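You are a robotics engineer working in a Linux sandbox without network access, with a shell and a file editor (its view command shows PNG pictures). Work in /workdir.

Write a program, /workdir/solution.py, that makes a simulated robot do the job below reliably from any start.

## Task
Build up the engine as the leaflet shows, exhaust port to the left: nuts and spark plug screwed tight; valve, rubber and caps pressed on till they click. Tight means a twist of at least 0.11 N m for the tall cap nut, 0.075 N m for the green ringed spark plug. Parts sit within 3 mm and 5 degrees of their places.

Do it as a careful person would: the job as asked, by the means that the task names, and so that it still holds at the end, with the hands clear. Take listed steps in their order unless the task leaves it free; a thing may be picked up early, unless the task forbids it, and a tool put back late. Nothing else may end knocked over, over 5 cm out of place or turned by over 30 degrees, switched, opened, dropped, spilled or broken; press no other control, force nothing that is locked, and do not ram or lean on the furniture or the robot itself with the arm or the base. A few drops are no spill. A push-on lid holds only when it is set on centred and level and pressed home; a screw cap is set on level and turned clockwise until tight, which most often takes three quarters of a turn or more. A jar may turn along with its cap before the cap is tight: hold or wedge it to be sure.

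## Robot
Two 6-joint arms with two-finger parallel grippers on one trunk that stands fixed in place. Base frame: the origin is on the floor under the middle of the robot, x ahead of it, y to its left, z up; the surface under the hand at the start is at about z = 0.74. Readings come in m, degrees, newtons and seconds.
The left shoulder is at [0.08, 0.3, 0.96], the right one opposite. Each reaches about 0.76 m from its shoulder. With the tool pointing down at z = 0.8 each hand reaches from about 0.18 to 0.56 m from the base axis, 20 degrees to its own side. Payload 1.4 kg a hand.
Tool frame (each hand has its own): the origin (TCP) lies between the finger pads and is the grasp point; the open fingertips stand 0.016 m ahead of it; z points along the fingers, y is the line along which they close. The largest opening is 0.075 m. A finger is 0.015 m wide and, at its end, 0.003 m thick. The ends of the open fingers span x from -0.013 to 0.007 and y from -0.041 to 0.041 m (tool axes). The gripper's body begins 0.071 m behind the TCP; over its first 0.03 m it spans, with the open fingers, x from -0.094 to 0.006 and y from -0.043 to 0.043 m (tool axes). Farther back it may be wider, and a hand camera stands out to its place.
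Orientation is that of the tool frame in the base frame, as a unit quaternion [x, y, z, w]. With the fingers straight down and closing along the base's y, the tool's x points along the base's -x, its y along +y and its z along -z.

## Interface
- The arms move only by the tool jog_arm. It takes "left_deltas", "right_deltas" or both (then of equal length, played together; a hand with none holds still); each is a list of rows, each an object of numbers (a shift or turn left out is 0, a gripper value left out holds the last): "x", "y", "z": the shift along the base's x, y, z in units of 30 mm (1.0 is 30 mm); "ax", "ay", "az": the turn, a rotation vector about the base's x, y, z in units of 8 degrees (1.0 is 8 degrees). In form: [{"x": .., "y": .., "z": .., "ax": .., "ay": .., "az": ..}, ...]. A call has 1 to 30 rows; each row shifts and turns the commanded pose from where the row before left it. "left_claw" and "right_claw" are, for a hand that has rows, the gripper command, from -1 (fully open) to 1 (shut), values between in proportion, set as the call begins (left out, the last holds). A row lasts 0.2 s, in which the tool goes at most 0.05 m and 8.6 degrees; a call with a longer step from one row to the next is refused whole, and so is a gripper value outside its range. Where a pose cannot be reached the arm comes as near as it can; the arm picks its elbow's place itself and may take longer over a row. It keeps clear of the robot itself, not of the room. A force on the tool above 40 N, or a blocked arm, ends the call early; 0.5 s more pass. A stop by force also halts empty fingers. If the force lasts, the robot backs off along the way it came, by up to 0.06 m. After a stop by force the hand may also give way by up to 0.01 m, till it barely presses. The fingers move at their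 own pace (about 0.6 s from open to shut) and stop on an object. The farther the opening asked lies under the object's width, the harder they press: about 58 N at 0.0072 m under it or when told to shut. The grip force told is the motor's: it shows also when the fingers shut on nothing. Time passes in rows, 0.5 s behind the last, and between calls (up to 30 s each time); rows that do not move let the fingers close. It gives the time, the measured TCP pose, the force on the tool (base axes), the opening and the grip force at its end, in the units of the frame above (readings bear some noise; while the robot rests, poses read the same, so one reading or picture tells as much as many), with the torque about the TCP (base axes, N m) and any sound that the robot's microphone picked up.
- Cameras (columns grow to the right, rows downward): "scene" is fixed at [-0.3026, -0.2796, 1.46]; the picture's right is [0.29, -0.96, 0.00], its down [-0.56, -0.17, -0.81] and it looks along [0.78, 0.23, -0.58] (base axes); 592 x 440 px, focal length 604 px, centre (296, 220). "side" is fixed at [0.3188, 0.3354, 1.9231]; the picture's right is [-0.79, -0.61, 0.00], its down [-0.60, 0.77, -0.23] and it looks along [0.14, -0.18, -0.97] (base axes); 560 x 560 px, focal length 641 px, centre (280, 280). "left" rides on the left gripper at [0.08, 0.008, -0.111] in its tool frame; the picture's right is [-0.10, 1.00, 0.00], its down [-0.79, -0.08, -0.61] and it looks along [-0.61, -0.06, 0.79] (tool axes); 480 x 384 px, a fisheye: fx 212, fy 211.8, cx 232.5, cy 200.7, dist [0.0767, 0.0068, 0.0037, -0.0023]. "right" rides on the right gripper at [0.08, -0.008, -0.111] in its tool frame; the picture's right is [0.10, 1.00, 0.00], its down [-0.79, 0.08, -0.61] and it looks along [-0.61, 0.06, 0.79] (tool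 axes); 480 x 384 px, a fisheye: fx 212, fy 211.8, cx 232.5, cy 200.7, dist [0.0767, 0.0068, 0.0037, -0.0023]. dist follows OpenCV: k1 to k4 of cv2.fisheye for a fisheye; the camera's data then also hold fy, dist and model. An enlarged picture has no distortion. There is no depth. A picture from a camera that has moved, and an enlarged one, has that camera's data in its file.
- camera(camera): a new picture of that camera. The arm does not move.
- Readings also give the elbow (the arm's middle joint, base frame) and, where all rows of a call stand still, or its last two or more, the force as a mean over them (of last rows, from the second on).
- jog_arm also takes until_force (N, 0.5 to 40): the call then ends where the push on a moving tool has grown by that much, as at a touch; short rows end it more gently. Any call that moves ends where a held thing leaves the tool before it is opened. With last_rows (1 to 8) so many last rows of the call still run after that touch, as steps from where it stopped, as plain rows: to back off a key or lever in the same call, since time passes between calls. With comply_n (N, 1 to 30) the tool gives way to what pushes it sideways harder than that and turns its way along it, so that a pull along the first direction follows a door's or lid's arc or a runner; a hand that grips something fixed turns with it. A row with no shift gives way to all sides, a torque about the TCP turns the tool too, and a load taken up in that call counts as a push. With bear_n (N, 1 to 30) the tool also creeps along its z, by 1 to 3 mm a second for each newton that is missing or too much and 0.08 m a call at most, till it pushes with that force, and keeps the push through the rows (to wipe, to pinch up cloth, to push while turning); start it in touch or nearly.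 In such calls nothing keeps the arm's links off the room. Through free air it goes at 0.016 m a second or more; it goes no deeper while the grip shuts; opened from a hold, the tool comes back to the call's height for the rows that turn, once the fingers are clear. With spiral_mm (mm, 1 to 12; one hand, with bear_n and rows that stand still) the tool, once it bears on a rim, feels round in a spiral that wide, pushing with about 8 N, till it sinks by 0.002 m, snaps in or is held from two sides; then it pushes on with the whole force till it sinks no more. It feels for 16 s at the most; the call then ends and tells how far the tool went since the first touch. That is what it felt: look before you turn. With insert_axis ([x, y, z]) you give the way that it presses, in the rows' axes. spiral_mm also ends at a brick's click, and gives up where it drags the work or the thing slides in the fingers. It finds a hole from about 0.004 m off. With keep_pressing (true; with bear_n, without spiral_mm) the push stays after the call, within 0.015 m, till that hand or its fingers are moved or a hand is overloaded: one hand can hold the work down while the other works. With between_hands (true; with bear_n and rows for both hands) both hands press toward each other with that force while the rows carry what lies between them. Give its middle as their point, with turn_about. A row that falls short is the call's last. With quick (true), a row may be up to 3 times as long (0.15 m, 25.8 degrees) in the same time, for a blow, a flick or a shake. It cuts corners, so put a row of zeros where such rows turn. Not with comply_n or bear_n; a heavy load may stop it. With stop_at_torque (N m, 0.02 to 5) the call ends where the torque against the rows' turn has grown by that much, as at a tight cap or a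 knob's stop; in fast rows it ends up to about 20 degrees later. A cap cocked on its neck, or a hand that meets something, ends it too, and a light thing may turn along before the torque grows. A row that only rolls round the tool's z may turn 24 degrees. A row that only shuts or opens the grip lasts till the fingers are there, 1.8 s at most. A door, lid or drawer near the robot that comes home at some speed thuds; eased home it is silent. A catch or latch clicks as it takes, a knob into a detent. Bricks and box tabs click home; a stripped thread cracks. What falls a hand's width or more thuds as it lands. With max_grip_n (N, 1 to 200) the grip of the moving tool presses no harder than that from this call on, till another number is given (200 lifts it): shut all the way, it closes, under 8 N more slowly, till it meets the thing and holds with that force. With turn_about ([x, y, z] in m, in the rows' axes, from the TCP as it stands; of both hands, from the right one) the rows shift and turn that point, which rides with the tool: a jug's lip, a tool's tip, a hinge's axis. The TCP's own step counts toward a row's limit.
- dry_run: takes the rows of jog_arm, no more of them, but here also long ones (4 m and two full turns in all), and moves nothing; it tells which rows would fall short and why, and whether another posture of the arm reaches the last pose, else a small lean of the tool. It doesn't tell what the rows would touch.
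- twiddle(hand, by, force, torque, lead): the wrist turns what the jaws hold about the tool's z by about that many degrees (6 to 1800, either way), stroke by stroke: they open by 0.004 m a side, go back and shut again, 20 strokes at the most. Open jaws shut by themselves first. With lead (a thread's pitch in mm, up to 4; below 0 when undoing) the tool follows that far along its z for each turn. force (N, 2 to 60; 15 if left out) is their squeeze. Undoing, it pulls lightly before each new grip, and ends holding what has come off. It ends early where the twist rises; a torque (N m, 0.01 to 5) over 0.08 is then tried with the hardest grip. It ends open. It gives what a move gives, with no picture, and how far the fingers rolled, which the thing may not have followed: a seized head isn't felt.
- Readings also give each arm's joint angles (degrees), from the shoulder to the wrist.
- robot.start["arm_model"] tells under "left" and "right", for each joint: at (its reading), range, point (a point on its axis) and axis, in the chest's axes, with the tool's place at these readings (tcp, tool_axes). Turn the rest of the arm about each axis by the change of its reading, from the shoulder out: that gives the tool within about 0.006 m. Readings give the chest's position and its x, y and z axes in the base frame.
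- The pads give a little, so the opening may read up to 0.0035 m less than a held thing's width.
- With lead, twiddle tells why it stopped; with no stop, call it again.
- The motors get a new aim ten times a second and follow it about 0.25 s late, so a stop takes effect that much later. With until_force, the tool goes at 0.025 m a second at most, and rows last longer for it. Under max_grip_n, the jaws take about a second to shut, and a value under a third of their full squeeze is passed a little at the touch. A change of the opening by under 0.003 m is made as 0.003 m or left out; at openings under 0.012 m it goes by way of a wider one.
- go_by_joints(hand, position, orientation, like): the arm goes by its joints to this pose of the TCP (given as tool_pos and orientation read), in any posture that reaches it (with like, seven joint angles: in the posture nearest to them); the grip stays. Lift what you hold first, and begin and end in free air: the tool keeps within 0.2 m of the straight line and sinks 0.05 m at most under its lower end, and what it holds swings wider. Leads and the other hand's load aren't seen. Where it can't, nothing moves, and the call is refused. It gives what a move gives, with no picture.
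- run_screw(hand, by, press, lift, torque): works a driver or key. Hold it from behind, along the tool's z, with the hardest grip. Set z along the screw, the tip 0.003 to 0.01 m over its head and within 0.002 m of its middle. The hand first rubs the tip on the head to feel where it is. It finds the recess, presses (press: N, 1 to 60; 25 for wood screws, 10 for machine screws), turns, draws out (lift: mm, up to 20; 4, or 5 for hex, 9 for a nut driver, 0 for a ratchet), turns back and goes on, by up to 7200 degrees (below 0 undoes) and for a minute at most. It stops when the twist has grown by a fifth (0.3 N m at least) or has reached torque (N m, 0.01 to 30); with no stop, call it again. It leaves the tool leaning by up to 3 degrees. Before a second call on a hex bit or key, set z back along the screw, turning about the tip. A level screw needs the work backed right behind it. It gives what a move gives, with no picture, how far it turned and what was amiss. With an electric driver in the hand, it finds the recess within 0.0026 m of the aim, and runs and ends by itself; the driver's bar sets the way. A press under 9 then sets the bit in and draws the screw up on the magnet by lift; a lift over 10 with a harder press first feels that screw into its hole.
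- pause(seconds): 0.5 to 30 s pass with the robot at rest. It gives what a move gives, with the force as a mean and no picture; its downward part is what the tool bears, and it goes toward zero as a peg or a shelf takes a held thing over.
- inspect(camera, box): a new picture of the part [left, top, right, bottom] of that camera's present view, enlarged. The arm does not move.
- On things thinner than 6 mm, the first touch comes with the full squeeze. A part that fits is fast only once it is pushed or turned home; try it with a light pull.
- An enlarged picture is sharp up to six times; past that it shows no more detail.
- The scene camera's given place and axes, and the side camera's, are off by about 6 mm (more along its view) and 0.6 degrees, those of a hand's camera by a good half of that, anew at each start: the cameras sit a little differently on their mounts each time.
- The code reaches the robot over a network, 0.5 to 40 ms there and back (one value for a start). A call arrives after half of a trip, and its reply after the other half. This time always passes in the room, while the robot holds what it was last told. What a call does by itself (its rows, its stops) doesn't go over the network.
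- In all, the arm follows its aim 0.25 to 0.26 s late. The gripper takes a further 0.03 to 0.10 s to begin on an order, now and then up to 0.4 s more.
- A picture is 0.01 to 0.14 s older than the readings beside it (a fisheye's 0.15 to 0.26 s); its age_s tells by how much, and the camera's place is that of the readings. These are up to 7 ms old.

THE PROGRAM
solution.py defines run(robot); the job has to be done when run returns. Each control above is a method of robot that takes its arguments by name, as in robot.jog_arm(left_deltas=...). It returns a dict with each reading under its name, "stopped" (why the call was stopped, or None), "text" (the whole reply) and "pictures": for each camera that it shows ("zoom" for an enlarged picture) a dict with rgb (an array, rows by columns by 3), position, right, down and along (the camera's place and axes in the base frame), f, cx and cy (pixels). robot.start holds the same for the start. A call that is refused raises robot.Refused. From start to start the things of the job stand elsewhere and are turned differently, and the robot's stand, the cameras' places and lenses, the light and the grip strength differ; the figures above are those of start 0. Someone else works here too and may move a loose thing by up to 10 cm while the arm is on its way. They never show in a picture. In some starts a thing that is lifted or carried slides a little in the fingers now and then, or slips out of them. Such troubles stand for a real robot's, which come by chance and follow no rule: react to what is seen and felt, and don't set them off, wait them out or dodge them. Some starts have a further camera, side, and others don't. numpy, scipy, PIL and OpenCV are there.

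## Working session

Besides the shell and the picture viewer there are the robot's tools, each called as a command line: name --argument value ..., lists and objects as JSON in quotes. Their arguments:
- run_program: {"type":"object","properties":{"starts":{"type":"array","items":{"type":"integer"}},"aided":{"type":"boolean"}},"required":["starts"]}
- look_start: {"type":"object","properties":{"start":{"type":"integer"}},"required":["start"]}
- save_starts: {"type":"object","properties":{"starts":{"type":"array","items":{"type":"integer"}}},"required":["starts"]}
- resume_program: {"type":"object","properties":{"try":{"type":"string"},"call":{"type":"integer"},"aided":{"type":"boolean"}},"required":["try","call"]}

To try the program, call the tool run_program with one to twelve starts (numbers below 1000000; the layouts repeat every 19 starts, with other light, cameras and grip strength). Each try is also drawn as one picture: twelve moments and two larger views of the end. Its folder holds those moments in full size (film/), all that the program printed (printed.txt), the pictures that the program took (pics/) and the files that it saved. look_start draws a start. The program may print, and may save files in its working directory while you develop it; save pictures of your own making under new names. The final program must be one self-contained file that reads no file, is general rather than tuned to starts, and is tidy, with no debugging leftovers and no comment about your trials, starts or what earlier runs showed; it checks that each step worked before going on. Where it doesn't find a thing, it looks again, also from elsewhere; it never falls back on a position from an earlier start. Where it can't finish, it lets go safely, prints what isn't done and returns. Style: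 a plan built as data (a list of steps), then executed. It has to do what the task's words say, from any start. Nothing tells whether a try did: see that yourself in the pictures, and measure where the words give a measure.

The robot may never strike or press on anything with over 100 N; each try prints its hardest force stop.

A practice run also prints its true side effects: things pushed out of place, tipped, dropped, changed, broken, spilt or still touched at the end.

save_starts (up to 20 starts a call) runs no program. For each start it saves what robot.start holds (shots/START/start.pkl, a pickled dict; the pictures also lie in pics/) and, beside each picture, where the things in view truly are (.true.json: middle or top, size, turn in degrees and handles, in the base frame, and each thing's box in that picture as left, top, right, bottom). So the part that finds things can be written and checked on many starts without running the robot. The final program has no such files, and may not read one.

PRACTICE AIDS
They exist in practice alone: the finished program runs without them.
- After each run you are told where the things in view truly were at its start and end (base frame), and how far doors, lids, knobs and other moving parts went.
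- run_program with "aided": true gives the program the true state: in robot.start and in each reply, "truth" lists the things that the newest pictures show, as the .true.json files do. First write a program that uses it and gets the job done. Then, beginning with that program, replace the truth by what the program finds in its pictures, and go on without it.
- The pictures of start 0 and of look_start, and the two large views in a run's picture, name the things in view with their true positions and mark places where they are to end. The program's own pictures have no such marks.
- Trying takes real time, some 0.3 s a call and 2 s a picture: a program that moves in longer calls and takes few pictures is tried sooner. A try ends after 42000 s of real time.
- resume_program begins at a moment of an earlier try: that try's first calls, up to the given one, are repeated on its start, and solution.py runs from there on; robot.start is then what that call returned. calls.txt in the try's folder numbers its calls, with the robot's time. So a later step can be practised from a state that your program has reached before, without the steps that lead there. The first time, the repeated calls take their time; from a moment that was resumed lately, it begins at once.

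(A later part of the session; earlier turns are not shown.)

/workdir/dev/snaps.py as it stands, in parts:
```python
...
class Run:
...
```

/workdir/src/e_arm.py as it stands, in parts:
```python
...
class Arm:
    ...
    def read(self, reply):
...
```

```bash
cd /workdir/runs; awk '/done 4 dowel/{f=1} f{print} /trouble/{if(f)exit}' 066_start3/log.txt | grep -v "step\|settle" | cut -c1-200; cat ../dev/vs.py; cat ../dev/snaps.py
```

```text
CK call 339 t 365 cpu 64 done 4 dowel
346 look at dowel [(array([ 1.58, -0.57,  0.09,  0.47, -0.44,  2.02]), 0.92)]
346 plan dowel 1.17 [('left', 'hold 24 lean 48', 'skew 0', 24, [-0.03, -0.03, 0.09], 1.0)]
349 level [ 0.11  0.33 -0.11 -0.01 -0.08  0.01]
350 examine dowel 0.85 [-2.05  2.18 -1.24  0.36 -0.15 10.75]
352 examine dowel 0.86 [ 0.29 -1.09  0.6  -0.12  0.03 12.31]
354 examine dowel 0.90 [ 0.19 -0.45 -0.19 -0.39 -0.83 -2.75]
357 grip 8.60 of 10.00 39.00 [-0.07 -0.13  0.32  0.    0.04  0.21]
359 load dowel 0.92 [ 1.31  0.31 -1.81 -0.24  6.54  0.64] opening 8.60
361 load dowel 0.90 [ 0.47  0.17 -0.75  0.03  0.07 -0.11] opening 8.60
362 watched True
363 orient right [ 0.76 -0.88 -2.31 -0.2  -0.14 -0.57]
364 orient left [-0.06  1.88  0.32 -0.34  0.02 -0.08]
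365 load dowel 0.91 [ 0.18  0.03 -0.33 -0.08 -0.03  0.25] opening 8.60
369 line up [0.91 0.18 0.95 0.86 0.91 0.85] [-1.94 -1.06 -0.76] part [ 0.39  0.09 -0.73  0.12 -0.26 -0.66] sd [0.25 0.14 0.03]
370 load dowel 0.90 [-0.   -0.03  0.09 -0.1   0.31  0.33] opening 8.60
371 triangulate [ 0.28  0.09  0.41 -0.02  0.5  -0.05  0.66 -0.07  0.38]
371 off [-1.28  6.09] height 7.07 [ 0.54 -0.57 -0.  ]
375 line up [0.9  0.9  0.95 0.87 0.94 0.83] [0.17 0.01 0.04] part [-0.72 -0.41  1.24  0.26 -5.87 -1.5 ] sd [0.16 0.13 0.04]
375 off [0.12 2.2 ] height 4.84 [ 5.14  1.73 -0.  ]
379 line up [0.91 0.94 0.97 0.86 0.96 0.82] [-0.03  0.17  0.2 ] part [ 0.07  0.19 -0.11  0.   -0.3  -0.01] sd [0.17 0.13 0.04]
379 off [ 0.32 -1.17] height 2.58 [ 4.25  2.68 -0.  ]
383 line up [0.91 0.93 0.97 0.86 0.96 0.81] [ 0.15  0.22 -0.14] part [-0.05 -0.16  0.06 -0.1  -0.21  0.45] sd [0.17 0.12 0.04]
383 off [-0.42 -0.31] height 1.69 [ 4.54  2.98 -0.  ]
387 line up [0.91 0.88 0.95 0.81 0.89 0.84] [ 0.23 -0.17  0.46] part [ 0.05 -0.06 -0.18  0.55  1.72 -2.4 ] sd [0.17 0.13 0.04]
387 off [-0.09 -0.47] height 4.38 [ 4.61 -0.15 -0.  ]
391 line up [0.91 0.89 0.95 0.8  0.87 0.84] [ 0.01  0.09 -0.04] part [ 0.04  0.01 -0.05  0.34  0.04 -1.59] sd [0.17 0.14 0.04]
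391 off [-0.08 -0.74] height 4.25 [ 5.56 -1.28 -0.  ]
395 line up [0.93 0.91 0.97 0.47 0.95 0.55] [-0.38 -0.19 -0.19] part [ 0.8  -0.11 -1.37 -0.12 -0.08  0.57] sd [0.17 0.15 0.04]
395 off [ 1.73 -1.16] height 4.06 [ 4.64  0.23 -0.  ]
399 line up [0.93 0.86 0.95 0.46 0.95 0.57] [0.02 0.18 0.02] part [ 0.1   0.18  0.02 -0.17  1.24  0.86] sd [0.17 0.14 0.04]
399 off [-0.33 -0.25] height 2.72 [ 3.42  0.51 -0.  ]
400   sink 9.72 short 7.02
401   sink 9.72 short 4.45
404 line up [0.91 0.86 0.98 0.43 0.98 0.58] [ 0.06 -0.    0.53] part [ 0.17  0.08 -0.32 -0.06  0.49  0.25] sd [0.17 0.14 0.03]
404 lowered [ 2.22 -1.07  0.87 -3.07 -0.79 -0.  ]
405   shake 3 [-0.55 -0.64  0.35 -0.02  0.14 -0.1 ]
409 line up [0.97 0.9  0.98 0.38 0.97 0.47] [ 0.99  0.89 -0.33] part [ 0.74  0.24 -1.38 -0.35  1.81  1.79] sd [0.17 0.15 0.03]
409 lowered [ 1.55  0.2   1.13 -0.52 -0.76 -0.  ]
411 orient left [-0.16 -0.64 -0.04 -0.06  0.   -0.1 ]
412 load dowel 0.94 [ 1.02  0.16 -1.36 -0.41  1.44  1.28] opening 8.60
416 line up [0.89 0.64 0.96 0.36 0.92 0.43] [-0.85  0.    0.19] part [-0.14 -0.01  0.08  0.12 -0.76 -0.63] sd [0.19 0.14 0.03]
416 off [ 0.82 -0.77] height 7.64 [ 0.45 -0.43 -0.  ]
420 line up [0.92 0.48 0.94 0.34 0.91 0.41] [ 0.08 -0.44  0.02] part [ 0.6   0.05 -0.92  0.   -0.38 -0.01] sd [0.19 0.13 0.03]
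421 load dowel 0.90 [ 0.07  0.03 -0.01 -0.23  1.31  0.69] opening 8.60
422 triangulate [ 0.48  0.38  0.64  0.14  0.09 -0.01  0.06 -0.01  0.  ]
422 off [-1.    1.57] height 9.17 [-0.26 -0.4  -0.  ]
426 line up [0.76 0.2  0.97 0.37 0.95 0.45] [-0.13  0.18 -0.6 ] part [ 0.99  1.03  0.27  0.05 -0.34 -0.17] sd [0.18 0.13 0.04]
427 load dowel 0.93 [ 0.66 -1.37 -1.02  0.02  0.15 -0.07] opening 8.60
428 triangulate [ 0.06  0.37  0.16  0.25  0.    0.04  0.   -0.06 -0.02]
428 off [ 2.14 -1.6 ] height 6.68 [-0.26 -0.25 -0.  ]
432 line up [0.92 0.14 0.96 0.36 0.95 0.44] [ 0.08 -0.09  0.22] part [ 0.34  0.05 -0.65  0.01  0.09 -0.05] sd [0.25 0.16 0.03]
433 load dowel 0.90 [ 0.19 -0.02 -0.12 -0.03  0.42  0.1 ] opening 8.60
434 triangulate [ 0.61  0.38  0.2   0.23  0.12  0.03 -0.01 -0.04 -0.03]
434 off [-0.46 -0.3 ] height 8.14 [-0.44 -0.21 -0.  ]
435   sink 15.14 short 7.77
436   sink 15.14 short -4.18
439 line up [0.82 0.83 0.98 0.43 0.98 0.55] [-0.19  0.9  -0.08] part [ 1.94  1.06 -1.08  0.23 -0.73 -1.36] sd [0.17 0.14 0.03]
439 lowered [ 2.72  0.59 -7.57 -0.79  0.87  0.  ]
441 orient left [ 1.06 -0.18 -0.43  0.14 -0.06 -0.13]
442 load dowel 0.86 [-0.1  -0.66  0.3  -0.42  0.69  1.3 ] opening 8.60
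446 line up [0.88 0.07 0.96 0.4  0.95 0.42] [-1.3  -0.29 -0.11] part [ 0.76 -0.54 -1.26  0.01 -0.77 -0.08] sd [0.23 0.14 0.03]
447 load dowel 0.89 [-0.42 -0.06  0.76  0.04  0.7  -0.1 ] opening 8.60
448 triangulate [ 0.04 -0.01  0.05 -0.03  0.19 -0.03  0.03 -0.05  0.01]
448 off [ 3.16 -0.26] height 9.47 [-0.43 -0.8  -0.  ]
452 line up [0.89 0.06 0.96 0.41 0.94 0.44] [0.19 0.07 0.11] part [-0.29 -0.05  0.39  0.01 -0.8  -0.04] sd [0.28 0.16 0.04]
453 load dowel 0.90 [-0.1  -0.01  0.21 -0.04  0.77  0.1 ] opening 8.60
454 triangulate [ 0.07  0.04  0.08 -0.03  0.21 -0.04  0.03 -0.08 -0.01]
454 off [0.43 0.09] height 9.01 [-0.5   0.41 -0.  ]
455   sink 16.01 short 0.55
458 line up [0.83 0.49 0.99 0.4  0.98 0.55] [0.17 0.26 0.47] part [ 0.7   0.57 -1.39  0.07 -0.74 -0.42] sd [0.18 0.14 0.04]
459 load dowel 0.90 [-1.06 -0.05  1.72 -0.05  1.05  0.2 ] opening 8.60
460 triangulate [ 0.28  0.4   0.16  0.71 -0.    0.36 -0.04  0.2  -0.05]
460 lowered [-0.46  2.04 -3.53  1.01  0.12 -0.  ]
CK call 464 t 452 cpu 71 placed dowel
465 orient left [ 0.62 -0.06 -0.1   0.17  0.07  0.09]
466 locate dowel [0.36 0.46 0.53 0.64] [ 0.48 -2.19  9.29 -0.23 -0.08 -5.48]
466 standing 9.31 False
470 orient left [-1.17  1.21 -1.33 -0.23 -0.05 -0.07]
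472 orient left [-0.2  -0.8   1.16 -0.39  0.23 -0.02]
477   sink 7.00 short 8.15
478   sink 7.00 short 7.43
482 orient left [-0.91  1.41 -1.19  0.14 -0.07 -0.21]
483 locate dowel [0.24 0.21 0.22 0.24] [ 0.11 -0.58 -0.2   0.15 -1.41  0.08]
485 orient left [-0.66 -0.23 -0.9  -0.23 -0.23 -0.11]
486 locate dowel [0.4  0.43 0.39 0.3 ] [ 0.29  0.35  3.88  1.75 -1.93  0.01]
488 orient left [-0.36  0.27  0.62 -0.48 -0.18 -0.29]
489 locate dowel [0.34 0.39 0.34 0.37] [ 0.26 -0.45  4.15  0.16 -0.02 -0.01]
dowel: the dowel is not at its seat
CK call 489 t 485 cpu 72 trouble
"""vs.py run first last [cols] [scale]: sheet of overlay pictures"""
import sys,glob,cv2,numpy as np,os
d=sorted(glob.glob(f'/workdir/runs/{sys.argv[1]}*'))[0]
spec=sys.argv[2].split(',');cols=int(sys.argv[3]) if len(sys.argv)>3 else 4;sc=float(sys.argv[4]) if len(sys.argv)>4 else .7
def ok(n): return any(int(s.split('-')[0])<=n<=int(s.split('-')[-1]) for s in spec)
fs=[f for f in sorted(glob.glob(d+'/v*.jpg')) if ok(int(os.path.basename(f)[1:5]))][:24]
ims=[cv2.resize(cv2.imread(f),(int(480*sc),)*2,interpolation=cv2.INTER_AREA) for f in fs];ims+=[ims[0]*0]*(-len(ims)%cols)
cv2.imwrite(sys.argv[5] if len(sys.argv)>5 else '/tmp/a.png',np.vstack([np.hstack(ims[k:k+cols]) for k in range(0,len(ims),cols)]))
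"""offline access to snapshots: for s in Snaps(run).of('line_up'): e,a,k=s.load(); e.line_up(*a,**k)"""
import glob,pickle,io,zlib,sys,os
for _f in sorted(glob.glob('/workdir/src/[a-z]*_*.py')): exec(compile(open(_f).read(),_f,'exec'))
OFFLINE=True
exec(open('/workdir/dev/harness.py').read())
sys.path.insert(0,"/workdir/dev")
SHOWN=[]
def show(view,bodies,name='',covers=()):
    im=(255*(view.rgb[...,::-1]/255.)**(1/1.3)).astype(np.uint8).copy()
    for k,b in enumerate(bodies):
        n,p,a=visible(view,b,covers,300,border=0)
        for u,v in view.project(apply(b.world(),p)): cv2.circle(im,(int(round(u*4)),int(round(v*4))),3,[(0,255,0),(255,255,0),(255,0,255),(0,255,255)][k%4],-1,cv2.LINE_AA,2)
    cv2.putText(im,f'{ROBOT.n} {name}',(4,14),0,.5,(0,255,255),1);SHOWN.append(im)
def sheet(cols=4,scale=.8,ims=None):
    ims=[cv2.resize(i,(int(480*scale),)*2,interpolation=cv2.INTER_AREA) for i in (SHOWN if ims is None else ims)];ims+=[ims[0]*0]*(-len(ims)%cols)
    cv2.imwrite('/tmp/a.png',np.vstack([np.hstack(ims[k:k+cols]) for k in range(0,len(ims),cols)]))
def record(*a): pass
def checkpoint(*a): pass
def _all(path):
    out=[]
    with open(path,'rb') as f:
        while 1:
            try: out.append(pickle.load(f))
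            except EOFError: return out
class Played:
    class Refused(Exception): pass
    def __init__(s,run,n): s.run,s.n=run,n
    def __getattr__(s,k):
        def call(**a):
            s.n+=1;kind,r=s.run.replies[s.n]
            if kind!=k: raise StopIteration(f'{s.n}: {kind} was called, not {k}')
            r=dict(r)
            if k=='inspect': r['pictures']={'zoom':{**r['pictures']['zoom'],'rgb':s.run.picture(s.n)}}
            return r
        return call
class Run:
    def __init__(s,name):
        s.dir=sorted(glob.glob(f'/workdir/runs/{name}' if '_' in str(name) else f'/workdir/runs/{name}_*'))[0];s.name=os.path.basename(s.dir)
        s.replies={n:(k,r) for n,k,r in _all(s.dir+'/replies.pkl')};s.snaps=_all(s.dir+'/snaps.pkl');s.shapes=[]
        for d in _all(s.dir+'/shapes.pkl'): o=Shape.__new__(Shape);o.__dict__.update(d);s.shapes.append(o)
    def picture(s,n):
        if not hasattr(s,'files'):
            f=sorted(glob.glob(s.dir+'/pics/*_zoom.png'),key=lambda f:int(os.path.basename(f).split('_')[0]));ns=[k for k in sorted(s.replies) if s.replies[k][0]=='inspect']
            s.files=dict(zip(ns[::-1],f[::-1]))
        return cv2.imread(s.files[n])[...,::-1].copy()
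    def of(s,*tags): return [x for x in s.snaps if x[0] in tags]
    def at(s,n,tag=None): return [x for x in s.snaps if x[1]<n and tag in (None,x[0])][-1]
    def load(s,x):
        global ROBOT
        ROBOT=Played(s,x[1]);names=_named();names['ROBOT']=ROBOT
        class U(pickle.Unpickler):
            def persistent_load(u,k): return (np.zeros(k[1],np.uint8) if k[0]=='blank' else s.shapes[k[1]]) if isinstance(k,tuple) else names[k]
        e,(a,k)=U(io.BytesIO(zlib.decompress(x[3]))).load()
        if 'upgrade' in globals(): upgrade(e)
        return e,a,k
    def redo(s,x):
        e,a,k=s.load(x);return e,a,getattr(e,x[0])(*a,**k)
```

```bash
cd /workdir/dev; python3 vs.py 066_start1/ 504-561 5 0.62 /tmp/a.png 2>/dev/null || python3 vs.py 066_start1 504-561 5 0.62; ls /workdir/runs/066_start1* -d; ls ../runs/066_start1/v05[0-6]*
```

```text
/workdir/runs/066_start1
/workdir/runs/066_start10
/workdir/runs/066_start12
/workdir/runs/066_start13
/workdir/runs/066_start16
../runs/066_start1/v0500_0.jpg
../runs/066_start1/v0504_0.jpg
../runs/066_start1/v0504_1.jpg
../runs/066_start1/v0508_0.jpg
../runs/066_start1/v0508_1.jpg
../runs/066_start1/v0513_0.jpg
../runs/066_start1/v0513_1.jpg
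../runs/066_start1/v0518_0.jpg
../runs/066_start1/v0518_1.jpg
../runs/066_start1/v0521_0.jpg
../runs/066_start1/v0525_0.jpg
../runs/066_start1/v0525_1.jpg
../runs/066_start1/v0529_0.jpg
../runs/066_start1/v0529_1.jpg
../runs/066_start1/v0534_0.jpg
../runs/066_start1/v0534_1.jpg
../runs/066_start1/v0539_0.jpg
../runs/066_start1/v0539_1.jpg
../runs/066_start1/v0542_0.jpg
../runs/066_start1/v0546_0.jpg
../runs/066_start1/v0546_1.jpg
../runs/066_start1/v0550_0.jpg
../runs/066_start1/v0550_1.jpg
../runs/066_start1/v0555_0.jpg
../runs/066_start1/v0555_1.jpg
../runs/066_start1/v0561_0.jpg
```

View /tmp/a.png

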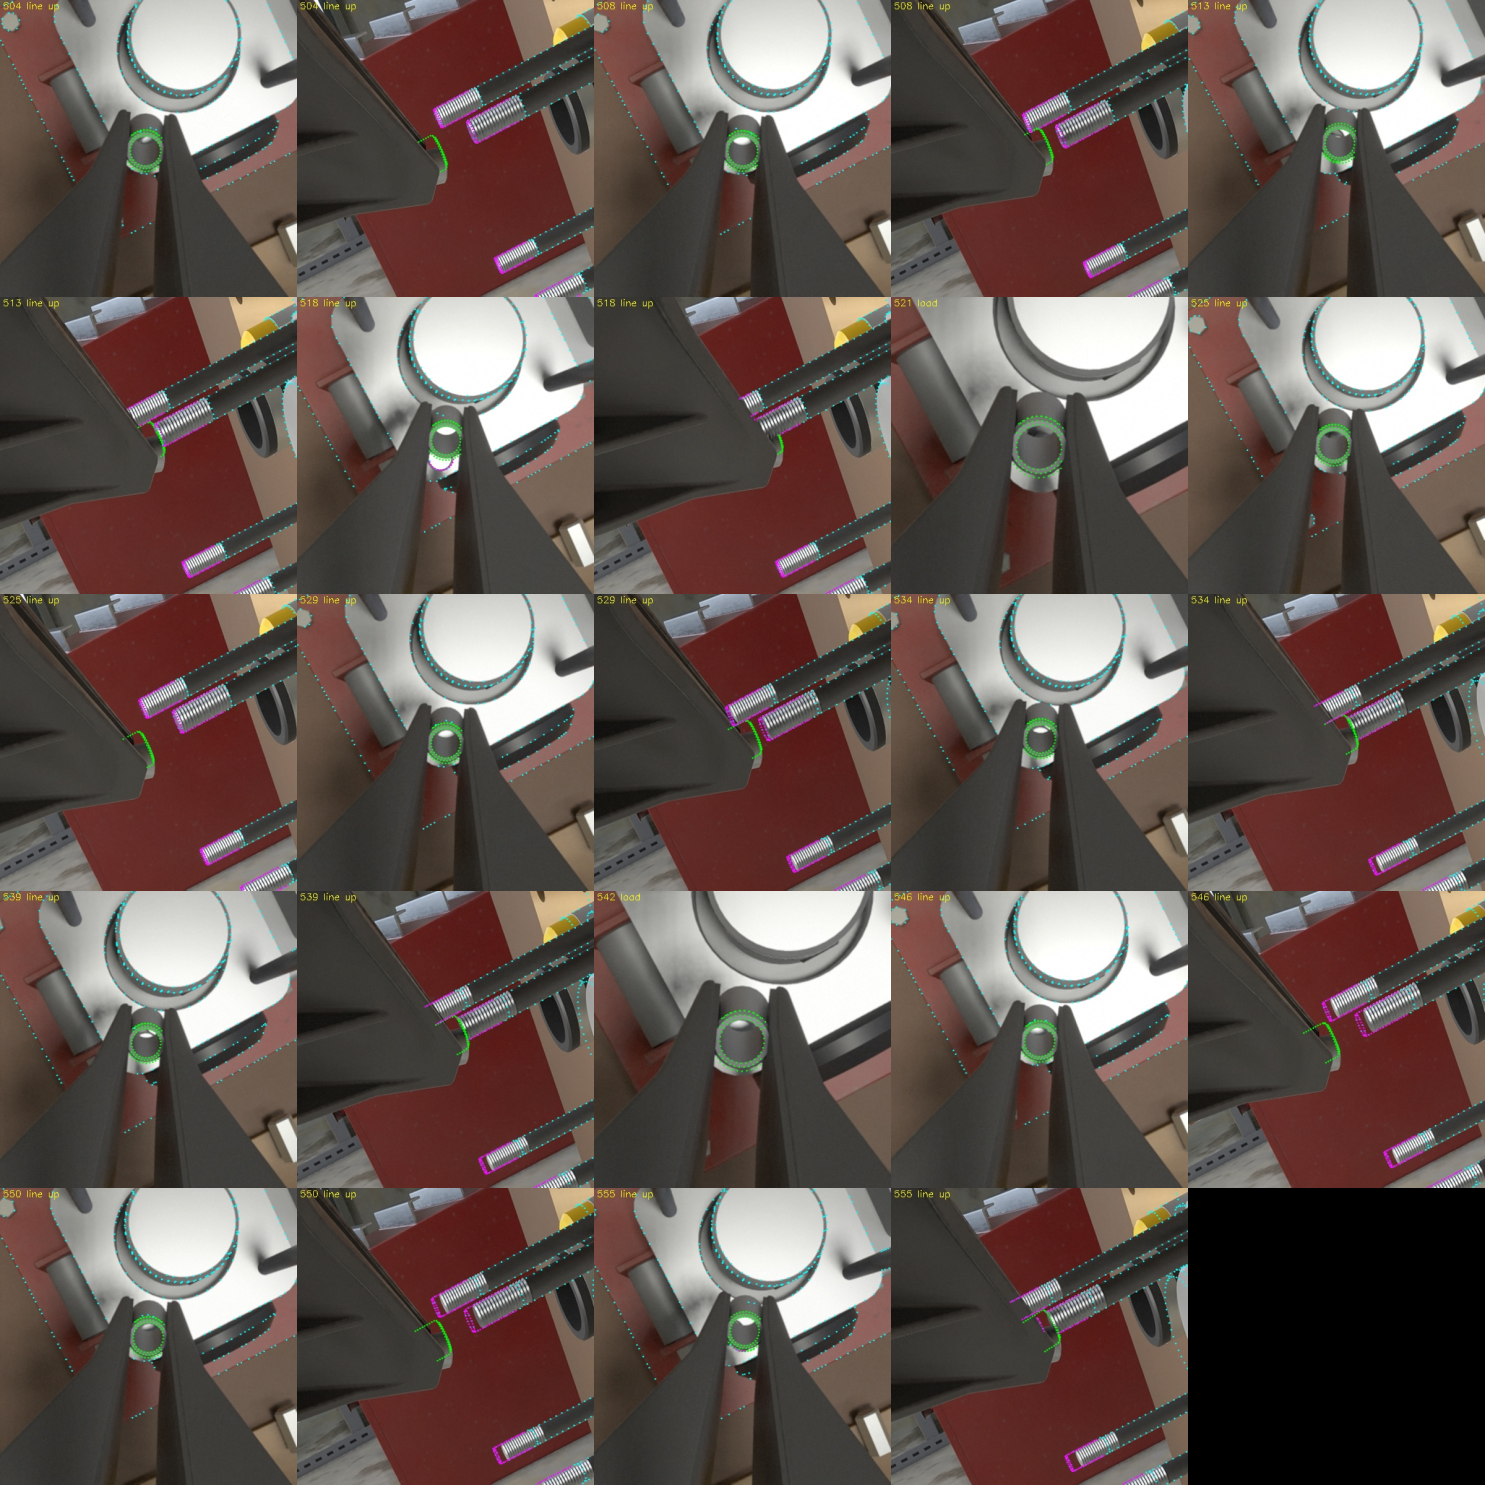

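```bash
cd /workdir/dev; cat > /tmp/q1.py <<'E'
exec(open('snaps.py').read())
R=Run('066_start1')
for n in range(496,560):
    k,r=R.replies[n]
    if 'left_tool_pos' in r: print(n,k,r.get('t'),r['left_tool_pos'],r['left_joint angles'])
    elif k=='inspect': print(n,k,list(r.keys())[:8],np.array(r['pictures']['zoom']['position']))
E
python3 /tmp/q1.py | head -70; head -c 900 ../shots/1/pics/*left*.true.json
```

```text
496 inspect ['stopped', 'text', '6.65 times; it has an f, cx and cy of its own', 'pictures'] [ 0.36 -0.07  1.1 ]
497 jog_arm 494.5 [0.389, 0.0838, 0.9808] [8.6, 21.7, 0.0, 109.6, 17.3, 13.2, 15.1]
498 inspect ['stopped', 'text', '2.34 times; it has an f, cx and cy of its own', 'pictures'] [0.32 0.2  0.97]
499 inspect ['stopped', 'text', '2.39 times; it has an f, cx and cy of its own', 'pictures'] [ 0.36 -0.07  1.1 ]
500 inspect ['stopped', 'text', '6.65 times; it has an f, cx and cy of its own', 'pictures'] [ 0.36 -0.07  1.1 ]
501 jog_arm 496.4 [0.3891, 0.0836, 0.981] [8.6, 21.7, 0.0, 109.5, 17.3, 13.2, 15.1]
502 inspect ['stopped', 'text', '2.24 times; it has an f, cx and cy of its own', 'pictures'] [ 0.37 -0.07  1.09]
503 inspect ['stopped', 'text', '4.50 times; it has an f, cx and cy of its own', 'pictures'] [ 0.37 -0.07  1.09]
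504 inspect ['stopped', 'text', '5.94 times; it has an f, cx and cy of its own', 'pictures'] [0.32 0.2  0.97]
505 jog_arm 497.9 [0.3891, 0.0835, 0.9811] [8.7, 21.7, 0.0, 109.5, 17.3, 13.2, 15.1]
506 inspect ['stopped', 'text', '2.18 times; it has an f, cx and cy of its own', 'pictures'] [ 0.37 -0.07  1.08]
507 inspect ['stopped', 'text', '4.40 times; it has an f, cx and cy of its own', 'pictures'] [ 0.37 -0.07  1.08]
508 inspect ['stopped', 'text', '5.92 times; it has an f, cx and cy of its own', 'pictures'] [0.32 0.2  0.97]
509 jog_arm 500.0 [0.3892, 0.0833, 0.9813] [8.7, 21.7, 0.0, 109.4, 17.2, 13.2, 15.2]
510 jog_arm 501.7 [0.3893, 0.0831, 0.9813] [8.7, 21.7, 0.0, 109.4, 17.2, 13.2, 15.2]
511 inspect ['stopped', 'text', '2.12 times; it has an f, cx and cy of its own', 'pictures'] [ 0.37 -0.07  1.07]
512 inspect ['stopped', 'text', '4.30 times; it has an f, cx and cy of its own', 'pictures'] [ 0.37 -0.07  1.07]
513 inspect ['stopped', 'text', '5.97 times; it has an f, cx and cy of its own', 'pictures'] [0.32 0.2  0.97]
514 jog_arm 506.9 [0.3895, 0.0827, 0.9816] [8.8, 21.7, 0.0, 109.3, 17.2, 13.2, 15.2]
515 jog_arm 507.7 [0.3896, 0.0826, 0.9817] [8.8, 21.8, 0.0, 109.3, 17.2, 13.2, 15.2]
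516 inspect ['stopped', 'text', '2.11 times; it has an f, cx and cy of its own', 'pictures'] [ 0.37 -0.07  1.07]
517 inspect ['stopped', 'text', '4.28 times; it has an f, cx and cy of its own', 'pictures'] [ 0.37 -0.07  1.07]
518 inspect ['stopped', 'text', '5.94 times; it has an f, cx and cy of its own', 'pictures'] [0.32 0.2  0.97]
519 jog_arm 509.7 [0.3898, 0.0824, 0.9819] [8.8, 21.8, 0.0, 109.2, 17.2, 13.1, 15.2]
520 inspect ['stopped', 'text', '2.26 times; it has an f, cx and cy of its own', 'pictures'] [ 0.37 -0.08  1.09]
521 inspect ['stopped', 'text', '6.65 times; it has an f, cx and cy of its own', 'pictures'] [ 0.37 -0.08  1.09]
522 jog_arm 511.0 [0.3898, 0.0823, 0.9819] [8.8, 21.8, 0.0, 109.2, 17.2, 13.1, 15.2]
523 inspect ['stopped', 'text', '2.23 times; it has an f, cx and cy of its own', 'pictures'] [ 0.37 -0.07  1.09]
524 inspect ['stopped', 'text', '4.48 times; it has an f, cx and cy of its own', 'pictures'] [ 0.37 -0.07  1.09]
525 inspect ['stopped', 'text', '5.96 times; it has an f, cx and cy of its own', 'pictures'] [0.32 0.2  0.97]
526 jog_arm 512.5 [0.3899, 0.0822, 0.982] [8.8, 21.8, 0.0, 109.2, 17.2, 13.1, 15.2]
527 inspect ['stopped', 'text', '2.18 times; it has an f, cx and cy of its own', 'pictures'] [ 0.36 -0.07  1.08]
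528 inspect ['stopped', 'text', '4.40 times; it has an f, cx and cy of its own', 'pictures'] [ 0.36 -0.07  1.08]
529 inspect ['stopped', 'text', '5.95 times; it has an f, cx and cy of its own', 'pictures'] [0.32 0.2  0.97]
530 jog_arm 514.5 [0.3899, 0.0821, 0.9821] [8.8, 21.8, 0.0, 109.1, 17.2, 13.1, 15.2]
531 jog_arm 516.2 [0.39, 0.082, 0.9822] [8.8, 21.8, 0.0, 109.1, 17.2, 13.1, 15.2]
532 inspect ['stopped', 'text', '2.15 times; it has an f, cx and cy of its own', 'pictures'] [ 0.37 -0.07  1.08]
533 inspect ['stopped', 'text', '4.36 times; it has an f, cx and cy of its own', 'pictures'] [ 0.37 -0.07  1.08]
534 inspect ['stopped', 'text', '5.95 times; it has an f, cx and cy of its own', 'pictures'] [0.32 0.2  0.97]
535 jog_arm 521.5 [0.3902, 0.0819, 0.9825] [8.9, 21.8, 0.0, 109.0, 17.1, 13.1, 15.2]
536 jog_arm 522.3 [0.3902, 0.0818, 0.9825] [8.9, 21.8, 0.0, 109.0, 17.1, 13.1, 15.2]
537 inspect ['stopped', 'text', '2.15 times; it has an f, cx and cy of its own', 'pictures'] [ 0.37 -0.07  1.08]
538 inspect ['stopped', 'text', '4.38 times; it has an f, cx and cy of its own', 'pictures'] [ 0.37 -0.07  1.08]
539 inspect ['stopped', 'text', '5.89 times; it has an f, cx and cy of its own', 'pictures'] [0.32 0.2  0.97]
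540 jog_arm 524.1 [0.3903, 0.0818, 0.9826] [8.9, 21.9, 0.0, 109.0, 17.1, 13.1, 15.3]
541 inspect ['stopped', 'text', '2.25 times; it has an f, cx and cy of its own', 'pictures'] [ 0.36 -0.08  1.09]
542 inspect ['stopped', 'text', '6.65 times; it has an f, cx and cy of its own', 'pictures'] [ 0.36 -0.08  1.09]
543 jog_arm 525.4 [0.3903, 0.0817, 0.9826] [8.9, 21.9, 0.0, 109.0, 17.1, 13.1, 15.3]
544 inspect ['stopped', 'text', '2.24 times; it has an f, cx and cy of its own', 'pictures'] [ 0.36 -0.07  1.09]
545 inspect ['stopped', 'text', '4.51 times; it has an f, cx and cy of its own', 'pictures'] [ 0.36 -0.07  1.09]
546 inspect ['stopped', 'text', '5.94 times; it has an f, cx and cy of its own', 'pictures'] [0.32 0.2  0.97]
547 jog_arm 526.9 [0.3903, 0.0816, 0.9827] [8.9, 21.9, 0.0, 109.0, 17.1, 13.1, 15.3]
548 inspect ['stopped', 'text', '2.24 times; it has an f, cx and cy of its own', 'pictures'] [ 0.37 -0.07  1.09]
549 inspect ['stopped', 'text', '4.52 times; it has an f, cx and cy of its own', 'pictures'] [ 0.37 -0.07  1.09]
550 inspect ['stopped', 'text', '5.95 times; it has an f, cx and cy of its own', 'pictures'] [0.32 0.2  0.97]
551 jog_arm 528.9 [0.3904, 0.0816, 0.9827] [8.9, 21.9, 0.0, 109.0, 17.1, 13.1, 15.3]
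552 jog_arm 530.6 [0.3905, 0.0815, 0.9828] [8.9, 21.9, 0.0, 108.9, 17.1, 13.1, 15.3]
553 inspect ['stopped', 'text', '2.14 times; it has an f, cx and cy of its own', 'pictures'] [ 0.37 -0.07  1.07]
554 inspect ['stopped', 'text', '4.35 times; it has an f, cx and cy of its own', 'pictures'] [ 0.37 -0.07  1.07]
555 inspect ['stopped', 'text', '5.96 times; it has an f, cx and cy of its own', 'pictures'] [0.32 0.2  0.97]
556 jog_arm 535.5 [0.3906, 0.0814, 0.9829] [8.9, 21.9, 0.0, 108.9, 17.1, 13.0, 15.3]
557 jog_arm 536.5 [0.3907, 0.0814, 0.9827] [8.9, 21.9, 0.0, 108.9, 17.1, 13.0, 15.3]
558 jog_arm 538.0 [0.3908, 0.0814, 0.9827] [8.9, 21.9, 0.0, 108.9, 17.1, 13.0, 15.3]
559 jog_arm 542.9 [0.3909, 0.0813, 0.9828] [9.0, 22.0, 0.0, 108.8, 17.1, 13.0, 15.3]
{"time_s": 0.0, "things": [{"name": "base gasket", "centre": [0.28, 0.121, 0.755], "size": [0.086, 0.086, 0.002], "yaw": -85.0, "tilt": 0, "foot_top_z": [0.754, 0.755], "box": [0, 7, 111, 126]}, {"name": "copper head gasket", "centre": [0.269, 0.241, 0.755], "size": [0.08, 0.08, 0.002], "yaw": -85.0, "tilt": 0, "foot_top_z": [0.754, 0.755], "box": [78, -28, 196, 80]}, {"name": "finned barrel", "centre": [0.415, 0.088, 0.777], "size": [0.115, 0.094, 0.074], "yaw": -66.0, "tilt": 0, "foot_top_z": [0.74, 0.814], "box": [15, 130, 115, 240]}, {"name": "cylinder head", "centre": [0.431, 0.293, 0.756], "size": [0.094, 0.094, 0.032], "yaw": -84.0, "tilt": 0, "foot_top_z": [0.74, 0.772], "box": [173, 109, 262, 191]}, {"name": "hollow dowel", "centre": [0.527, -0.141, 0.748], "size": [0.01, 0.01, 0.016], "yaw": -106.0, "tilt": 0, "foot_top_z": [0.74, 0.756], "box": [25, 233, 33, 243]}, {"name": "h
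```

```bash
cd /workdir/dev; python3 - <<'E'
import cv2,numpy as np
d='/workdir/runs/066_start1/'
ims=[cv2.resize(cv2.imread(d+f)[140:340,140:340],(600,600),interpolation=cv2.INTER_CUBIC) for f in ('v0508_0.jpg','v0508_1.jpg','v0513_0.jpg','v0513_1.jpg')]
cv2.imwrite('/tmp/a.png',np.vstack([np.hstack(ims[:2]),np.hstack(ims[2:])]))
E
```

```text
(no output)
```

View /tmp/a.png

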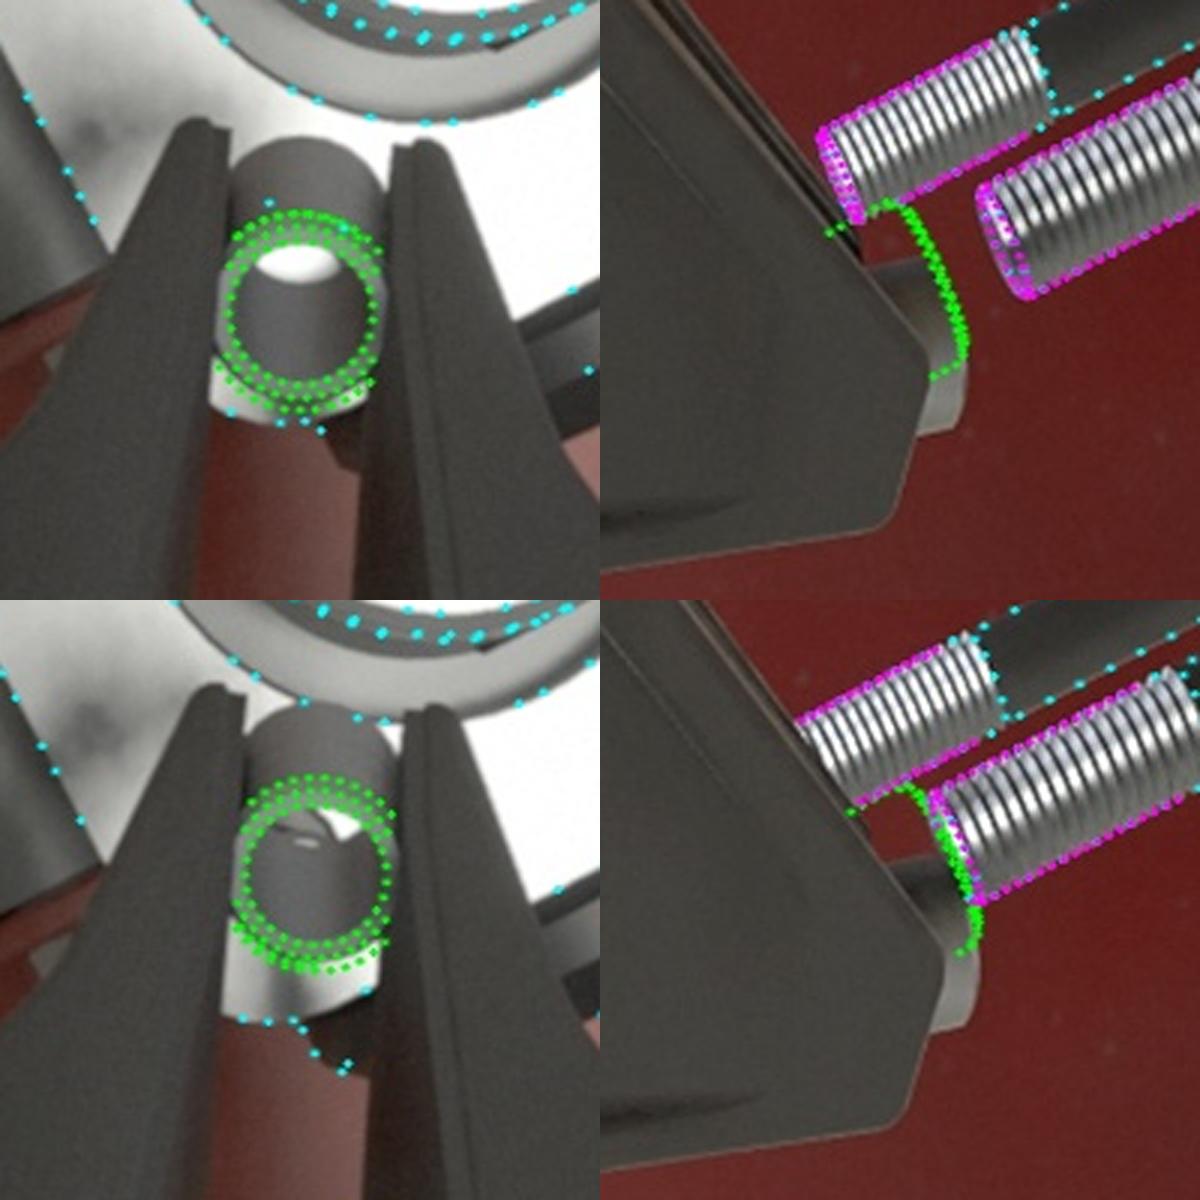

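```bash
cd /workdir/runs; seg(){ awk -v a=$2 -v b=$3 '{n=$1+0; if($1=="CK")n=$3; if(n>0)c=n} c>=a&&c<=b' 066_start$1/log.txt | grep -v "step\|settle" | cut -c1-170; }; declare -f seg > /workdir/dev/seg.sh; seg 2 545 650; echo ======; seg 16 570 640
```

```text
545 load dowel 0.91 [ 0.38 -0.04 -0.5  -0.04 -0.08  0.06] opening 8.40
546 triangulate [ 0.14  0.23  0.26  0.27  0.27  0.1   0.14 -0.02  0.01]
546 off [-0.23  0.03] height 5.50 [ 0.35  0.71 -0.  ]
547   sink 12.50 short 10.75
548   sink 12.50 short 5.84
551 line up [0.95 0.41 0.92 0.76 0.91 0.56] [ 0.34 -0.15  1.94] part [-0.29  0.04  0.38  0.12  0.76 -0.44] sd [0.18 0.08 0.06]
552 load dowel 0.91 [ 0.08  0.   -0.15 -0.23 -0.8   0.5 ] opening 8.40
553 triangulate [ 0.27  0.3   0.3   0.27  0.15  0.01  0.03  0.01 -0.  ]
553 lowered [-0.02  0.43 -0.38 -0.17 -0.7   0.  ]
554   shake 3 [ -0.47  -0.91 -11.04  -0.29   0.39  -0.04]
558 line up [0.94 0.37 0.94 0.06 1.   0.07] [-0.03  0.13 -1.56] part [ 0.25  0.06 -0.37 -0.19  1.02  0.67] sd [0.21 0.08 0.07]
559 load dowel 0.88 [-0.28 -0.05  0.45  0.29 -0.88 -0.6 ] opening 8.40
560 triangulate [0.27 0.42 0.25 0.28 0.22 0.25 0.15 0.28 0.05]
560 lowered [ -0.32  -0.49 -13.24  -0.84  -0.21  -0.  ]
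CK call 564 t 574 cpu 80 placed dowel
565 orient right [-0.27  0.45  0.49  0.15  0.1  -0.04]
566 locate dowel [0.91 0.58 0.33 0.27] [ 0.44  0.18  0.47  1.61 -0.5   0.02]
566 standing 0.57 False
CK call 566 t 574 cpu 80 done 4 dowel
573 look at dowel [(array([ 1.53,  1.86,  0.19,  0.29, -0.73,  0.12]), 1.01)]
573 plan dowel 1.25 [('left', 'hold 24 lean 48', 'skew 0', 24, [-0.03, -0.03, 0.09], 1.0)]
576 level [ 0.09 -0.44 -1.09  0.06  0.11  0.03]
577 examine dowel 0.90 [-0.62  0.16  1.21  0.02 -0.69 12.98]
579 examine dowel 0.93 [-0.02 -1.32  1.24 -0.1   0.2   6.1 ]
581 examine dowel 0.95 [ 0.17 -0.35  0.23 -0.07  0.52  3.22]
586 grip 9.10 of 10.00 36.50 [ 0.15 -0.61  0.15 -0.84 -0.13  0.72]
588 load dowel 0.91 [-0.05 -0.12 -0.96  0.43  5.49 -1.13] opening 9.10
590 load dowel 0.93 [ 0.84  0.28 -1.78 -0.2  -0.45  0.61] opening 9.10
591 watched True
592 orient right [ 1.02 -0.38 -0.66  0.19 -0.06 -0.09]
593 orient left [-0.64 -0.91  0.66 -0.13 -0.09 -0.08]
594 load dowel 0.91 [ 0.54  0.02 -0.73 -0.02  0.06  0.07] opening 9.10
598 line up [0.92 0.69 0.96 0.91 0.94 0.89] [-1.26 -0.82 -0.68] part [-0.21 -0.48  0.72 -0.45  3.79  2.18] sd [0.16 0.12 0.03]
598 off [3.25 1.48] height 3.59 [-4.59 -1.98 -0.  ]
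602 line up [0.86 0.82 0.95 0.88 0.92 0.91] [ 0.14 -0.08  0.43] part [ 0.06 -0.12  0.11  0.34  1.8  -2.1 ] sd [0.17 0.12 0.03]
602 off [-0.44  0.22] height 5.10 [-3.14 -4.81 -0.01]
606 line up [0.88 0.81 0.96 0.87 0.93 0.89] [-0.22 -0.26  0.03] part [-0.05  0.39 -0.28  0.17 -2.41 -1.12] sd [0.18 0.16 0.03]
606 off [-0.93 -0.6 ] height 4.94 [-0.93 -3.49 -0.01]
610 line up [0.89 0.87 0.96 0.87 0.93 0.92] [0.38 0.3  0.04] part [-0.23 -0.06  0.02 -0.07 -3.22  0.41] sd [0.17 0.15 0.03]
610 off [-1.73 -1.22] height 4.82 [ 1.04 -1.02 -0.01]
614 line up [0.91 0.62 0.97 0.54 0.93 0.62] [ 0.23  0.04 -0.16] part [-0.41 -0.18  0.66 -0.1  -0.84  0.52] sd [0.18 0.16 0.03]
614 off [-1.2   0.42] height 4.28 [ 0.91  0.05 -0.  ]
618 line up [0.9  0.62 0.97 0.55 0.93 0.63] [-0.21  0.11 -0.21] part [ 0.43  0.07 -0.62  0.11  0.39 -0.55] sd [0.17 0.14 0.03]
618 off [-0.27  0.01] height 3.95 [ 1.34 -0.87 -0.  ]
619   sink 10.95 short 7.37
620   sink 10.95 short 6.92
623 line up [0.93 0.53 0.96 0.51 0.95 0.63] [ 0.12 -0.17  0.99] part [ 0.26  0.38 -0.49 -0.02 -0.12  0.08] sd [0.18 0.15 0.03]
623 lowered [ 0.34  0.43  1.1  -1.36  0.73 -0.  ]
624   shake 3 [-1.01 -1.38  0.08 -0.02  0.15 -0.34]
628 line up [0.92 0.67 0.98 0.48 0.95 0.57] [ 1.2   1.22 -1.23] part [-0.41 -0.46  0.63 -0.08  0.53  0.4 ] sd [0.17 0.13 0.03]
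628 lowered [ 0.93 -0.46  0.88 -0.68  0.88  0.  ]
630 orient left [ 0.44  0.7  -1.26 -0.04  0.12 -0.18]
631 load dowel 0.89 [ 0.43  0.35 -0.61 -0.06  0.06  0.21] opening 9.10
635 line up [0.89 0.66 0.95 0.44 0.92 0.59] [0.   0.06 0.78] part [ 0.42  0.21 -0.63  0.07 -0.52 -0.34] sd [0.18 0.14 0.03]
635 off [-0.41 -2.4 ] height 6.52 [-0.15 -0.41 -0.01]
639 line up [0.9  0.65 0.96 0.46 0.92 0.59] [-0.32 -0.06 -0.14] part [-0.34  0.01  0.48 -0.11  0.3   0.54] sd [0.17 0.13 0.03]
639 off [ 0.28 -0.69] height 5.88 [ 0.58 -1.01 -0.01]
643 line up [0.9  0.66 0.97 0.44 0.93 0.56] [ 0.28 -0.21  0.13] part [-0.29  0.    0.33  0.07  0.27 -0.36] sd [0.17 0.14 0.03]
643 off [ 0.99 -1.13] height 3.60 [ 0.74 -1.71 -0.  ]
647 line up [0.91 0.63 0.96 0.47 0.94 0.61] [-0.25  0.1  -0.04] part [ 0.47  0.06 -0.66 -0.06 -0.42  0.31] sd [0.17 0.13 0.03]
647 off [ 1.12 -1.11] height 4.47 [ 1.06 -0.76 -0.  ]
======
570 watched True
571 orient right [-0.56  2.23 -1.14 -0.81 -1.17 -0.68]
572 orient left [-0.3   0.55 -0.75 -0.45 -0.1  -0.07]
573 load dowel 0.91 [ 0.09  0.04 -0.11 -0.15 -0.11  0.39] opening 8.50
577 line up [0.98 0.45 0.96 0.46 0.91 0.57] [ 0.22 -0.24  0.26] part [ 0.24 -0.09 -0.39  0.05  0.26 -0.18] sd [0.13 0.17 0.04]
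578 load dowel 0.89 [ 0.1  -0.13 -0.09 -0.08  1.2   0.19] opening 8.50
579 triangulate [0.44 0.34 0.39 0.24 0.47 0.2  0.22 0.06 0.19]
579 off [ 1.48 -0.34] height 9.53 [-1.77 -2.16 -0.01]
583 line up [0.96 0.49 0.95 0.46 0.89 0.54] [-0.02  0.   -0.01] part [-0.1   0.02  0.16  0.21 -1.19 -1.02] sd [0.13 0.16 0.04]
584 load dowel 0.93 [ 0.05 -0.06 -0.08 -0.13  1.1   0.33] opening 8.50
585 triangulate [0.46 0.4  0.4  0.26 0.4  0.2  0.22 0.05 0.21]
585 off [ 1.22 -0.51] height 8.75 [-1.41 -2.23 -0.01]
589 line up [0.9  0.47 0.96 0.52 0.9  0.49] [ 0.09  0.4  -0.07] part [ 0.57 -0.02 -0.08 -0.07  4.24  0.33] sd [0.13 0.16 0.03]
590 load dowel 0.92 [-0.91  0.16  0.6  -0.11 -5.06  0.32] opening 8.50
591 triangulate [0.44 0.47 0.42 0.37 0.28 0.24 0.16 0.05 0.2 ]
591 off [ 0.12 -0.45] height 8.34 [-1.35 -0.78 -0.01]
592   sink 15.34 short 6.48
593   sink 15.34 short 6.16
596 line up [0.95 0.5  0.98 0.46 0.94 0.51] [-0.15 -0.13  0.6 ] part [ 0.4  -0.   -0.6   0.05 -0.62 -0.24] sd [0.12 0.16 0.04]
596 lowered [-0.85  0.73 -0.69  0.89  0.53 -0.  ]
597   shake 3 [-0.48  0.7  -5.98  0.63  0.5  -0.1 ]
601 line up [0.97 0.34 0.96 0.49 0.9  0.52] [ 0.06 -0.25 -0.82] part [ 0.57  0.18 -0.82  0.01 -0.11 -0.04] sd [0.13 0.22 0.04]
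602 load dowel 0.93 [ 0.93  0.25 -1.41 -0.26  5.51  0.68] opening 8.50
603 triangulate [0.43 0.46 0.29 0.16 0.15 0.11 0.2  0.09 0.24]
603 lowered [-3.33  3.22 -7.02  5.17  5.18 -0.  ]
605 orient left [-0.73 -0.25 -0.72 -0.14  0.1  -0.18]
606 load dowel 0.94 [ 0.39 -0.34 -0.6   0.02  0.08 -0.05] opening 8.50
610 line up [0.88 0.51 0.95 0.41 0.91 0.43] [0.99 0.35 0.61] part [ 0.19  0.06 -0.32 -0.05 -0.61  0.28] sd [0.12 0.17 0.03]
610 off [0.05 0.23] height 8.37 [-0.66 -0.01 -0.01]
611   sink 15.37 short 6.72
612   sink 15.37 short -1.12
615 line up [0.89 0.4  0.97 0.4  0.92 0.35] [0.17 0.2  0.1 ] part [ 0.97 -0.39 -0.74 -0.11  4.5   0.53] sd [0.12 0.2  0.05]
616 load dowel 0.82 [-0.44 -0.28  0.4  -0.17  2.68  0.52] opening 8.50
617 triangulate [0.38 0.33 0.34 0.36 0.14 0.46 0.15 0.35 0.19]
617 lowered [ 0.97 -2.39 -5.84  5.82  5.25 -0.  ]
619 orient left [-0.68 -0.24 -1.22 -0.34  0.05 -0.1 ]
620 load dowel 0.89 [-0.54  1.27  0.4   0.26 -6.41 -0.98] opening 8.50
624 line up [0.89 0.47 0.95 0.43 0.9  0.42] [ 0.61 -0.3   0.66] part [ 0.61 -0.54 -0.9  -0.21 -0.33  1.12] sd [0.13 0.2  0.03]
625 load dowel 0.92 [-0.28 -0.06  0.37  0.46  0.41 -1.34] opening 8.50
626 triangulate [0.31 0.35 0.17 0.23 0.19 0.09 0.13 0.07 0.22]
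626 off [1.57 0.27] height 9.27 [-0.69 -1.04 -0.01]
630 line up [0.9  0.41 0.96 0.41 0.93 0.38] [-0.07  0.4  -0.49] part [ 0.47 -0.53 -0.34 -0.26  1.21  1.52] sd [0.13 0.22 0.04]
631 load dowel 0.94 [-0.75  0.5   0.76  0.39 -1.44 -1.24] opening 8.50
632 triangulate [0.37 0.37 0.24 0.14 0.12 0.07 0.15 0.13 0.21]
632 off [ 0.48 -0.71] height 8.82 [-1.57 -0.2  -0.01]
636 line up [0.87 0.38 0.96 0.39 0.92 0.39] [-0.18  0.07  0.12] part [ 0.88 -0.48 -0.82 -0.21  3.76  1.07] sd [0.13 0.22 0.04]
637 load dowel 0.89 [ 0.1  -0.07  0.08 -0.05  2.43  0.1 ] opening 8.50
638 triangulate [0.46 0.39 0.35 0.14 0.16 0.11 0.12 0.07 0.22]
638 off [ 1.59 -0.85] height 8.91 [-6.15 -4.39 -0.01]
```

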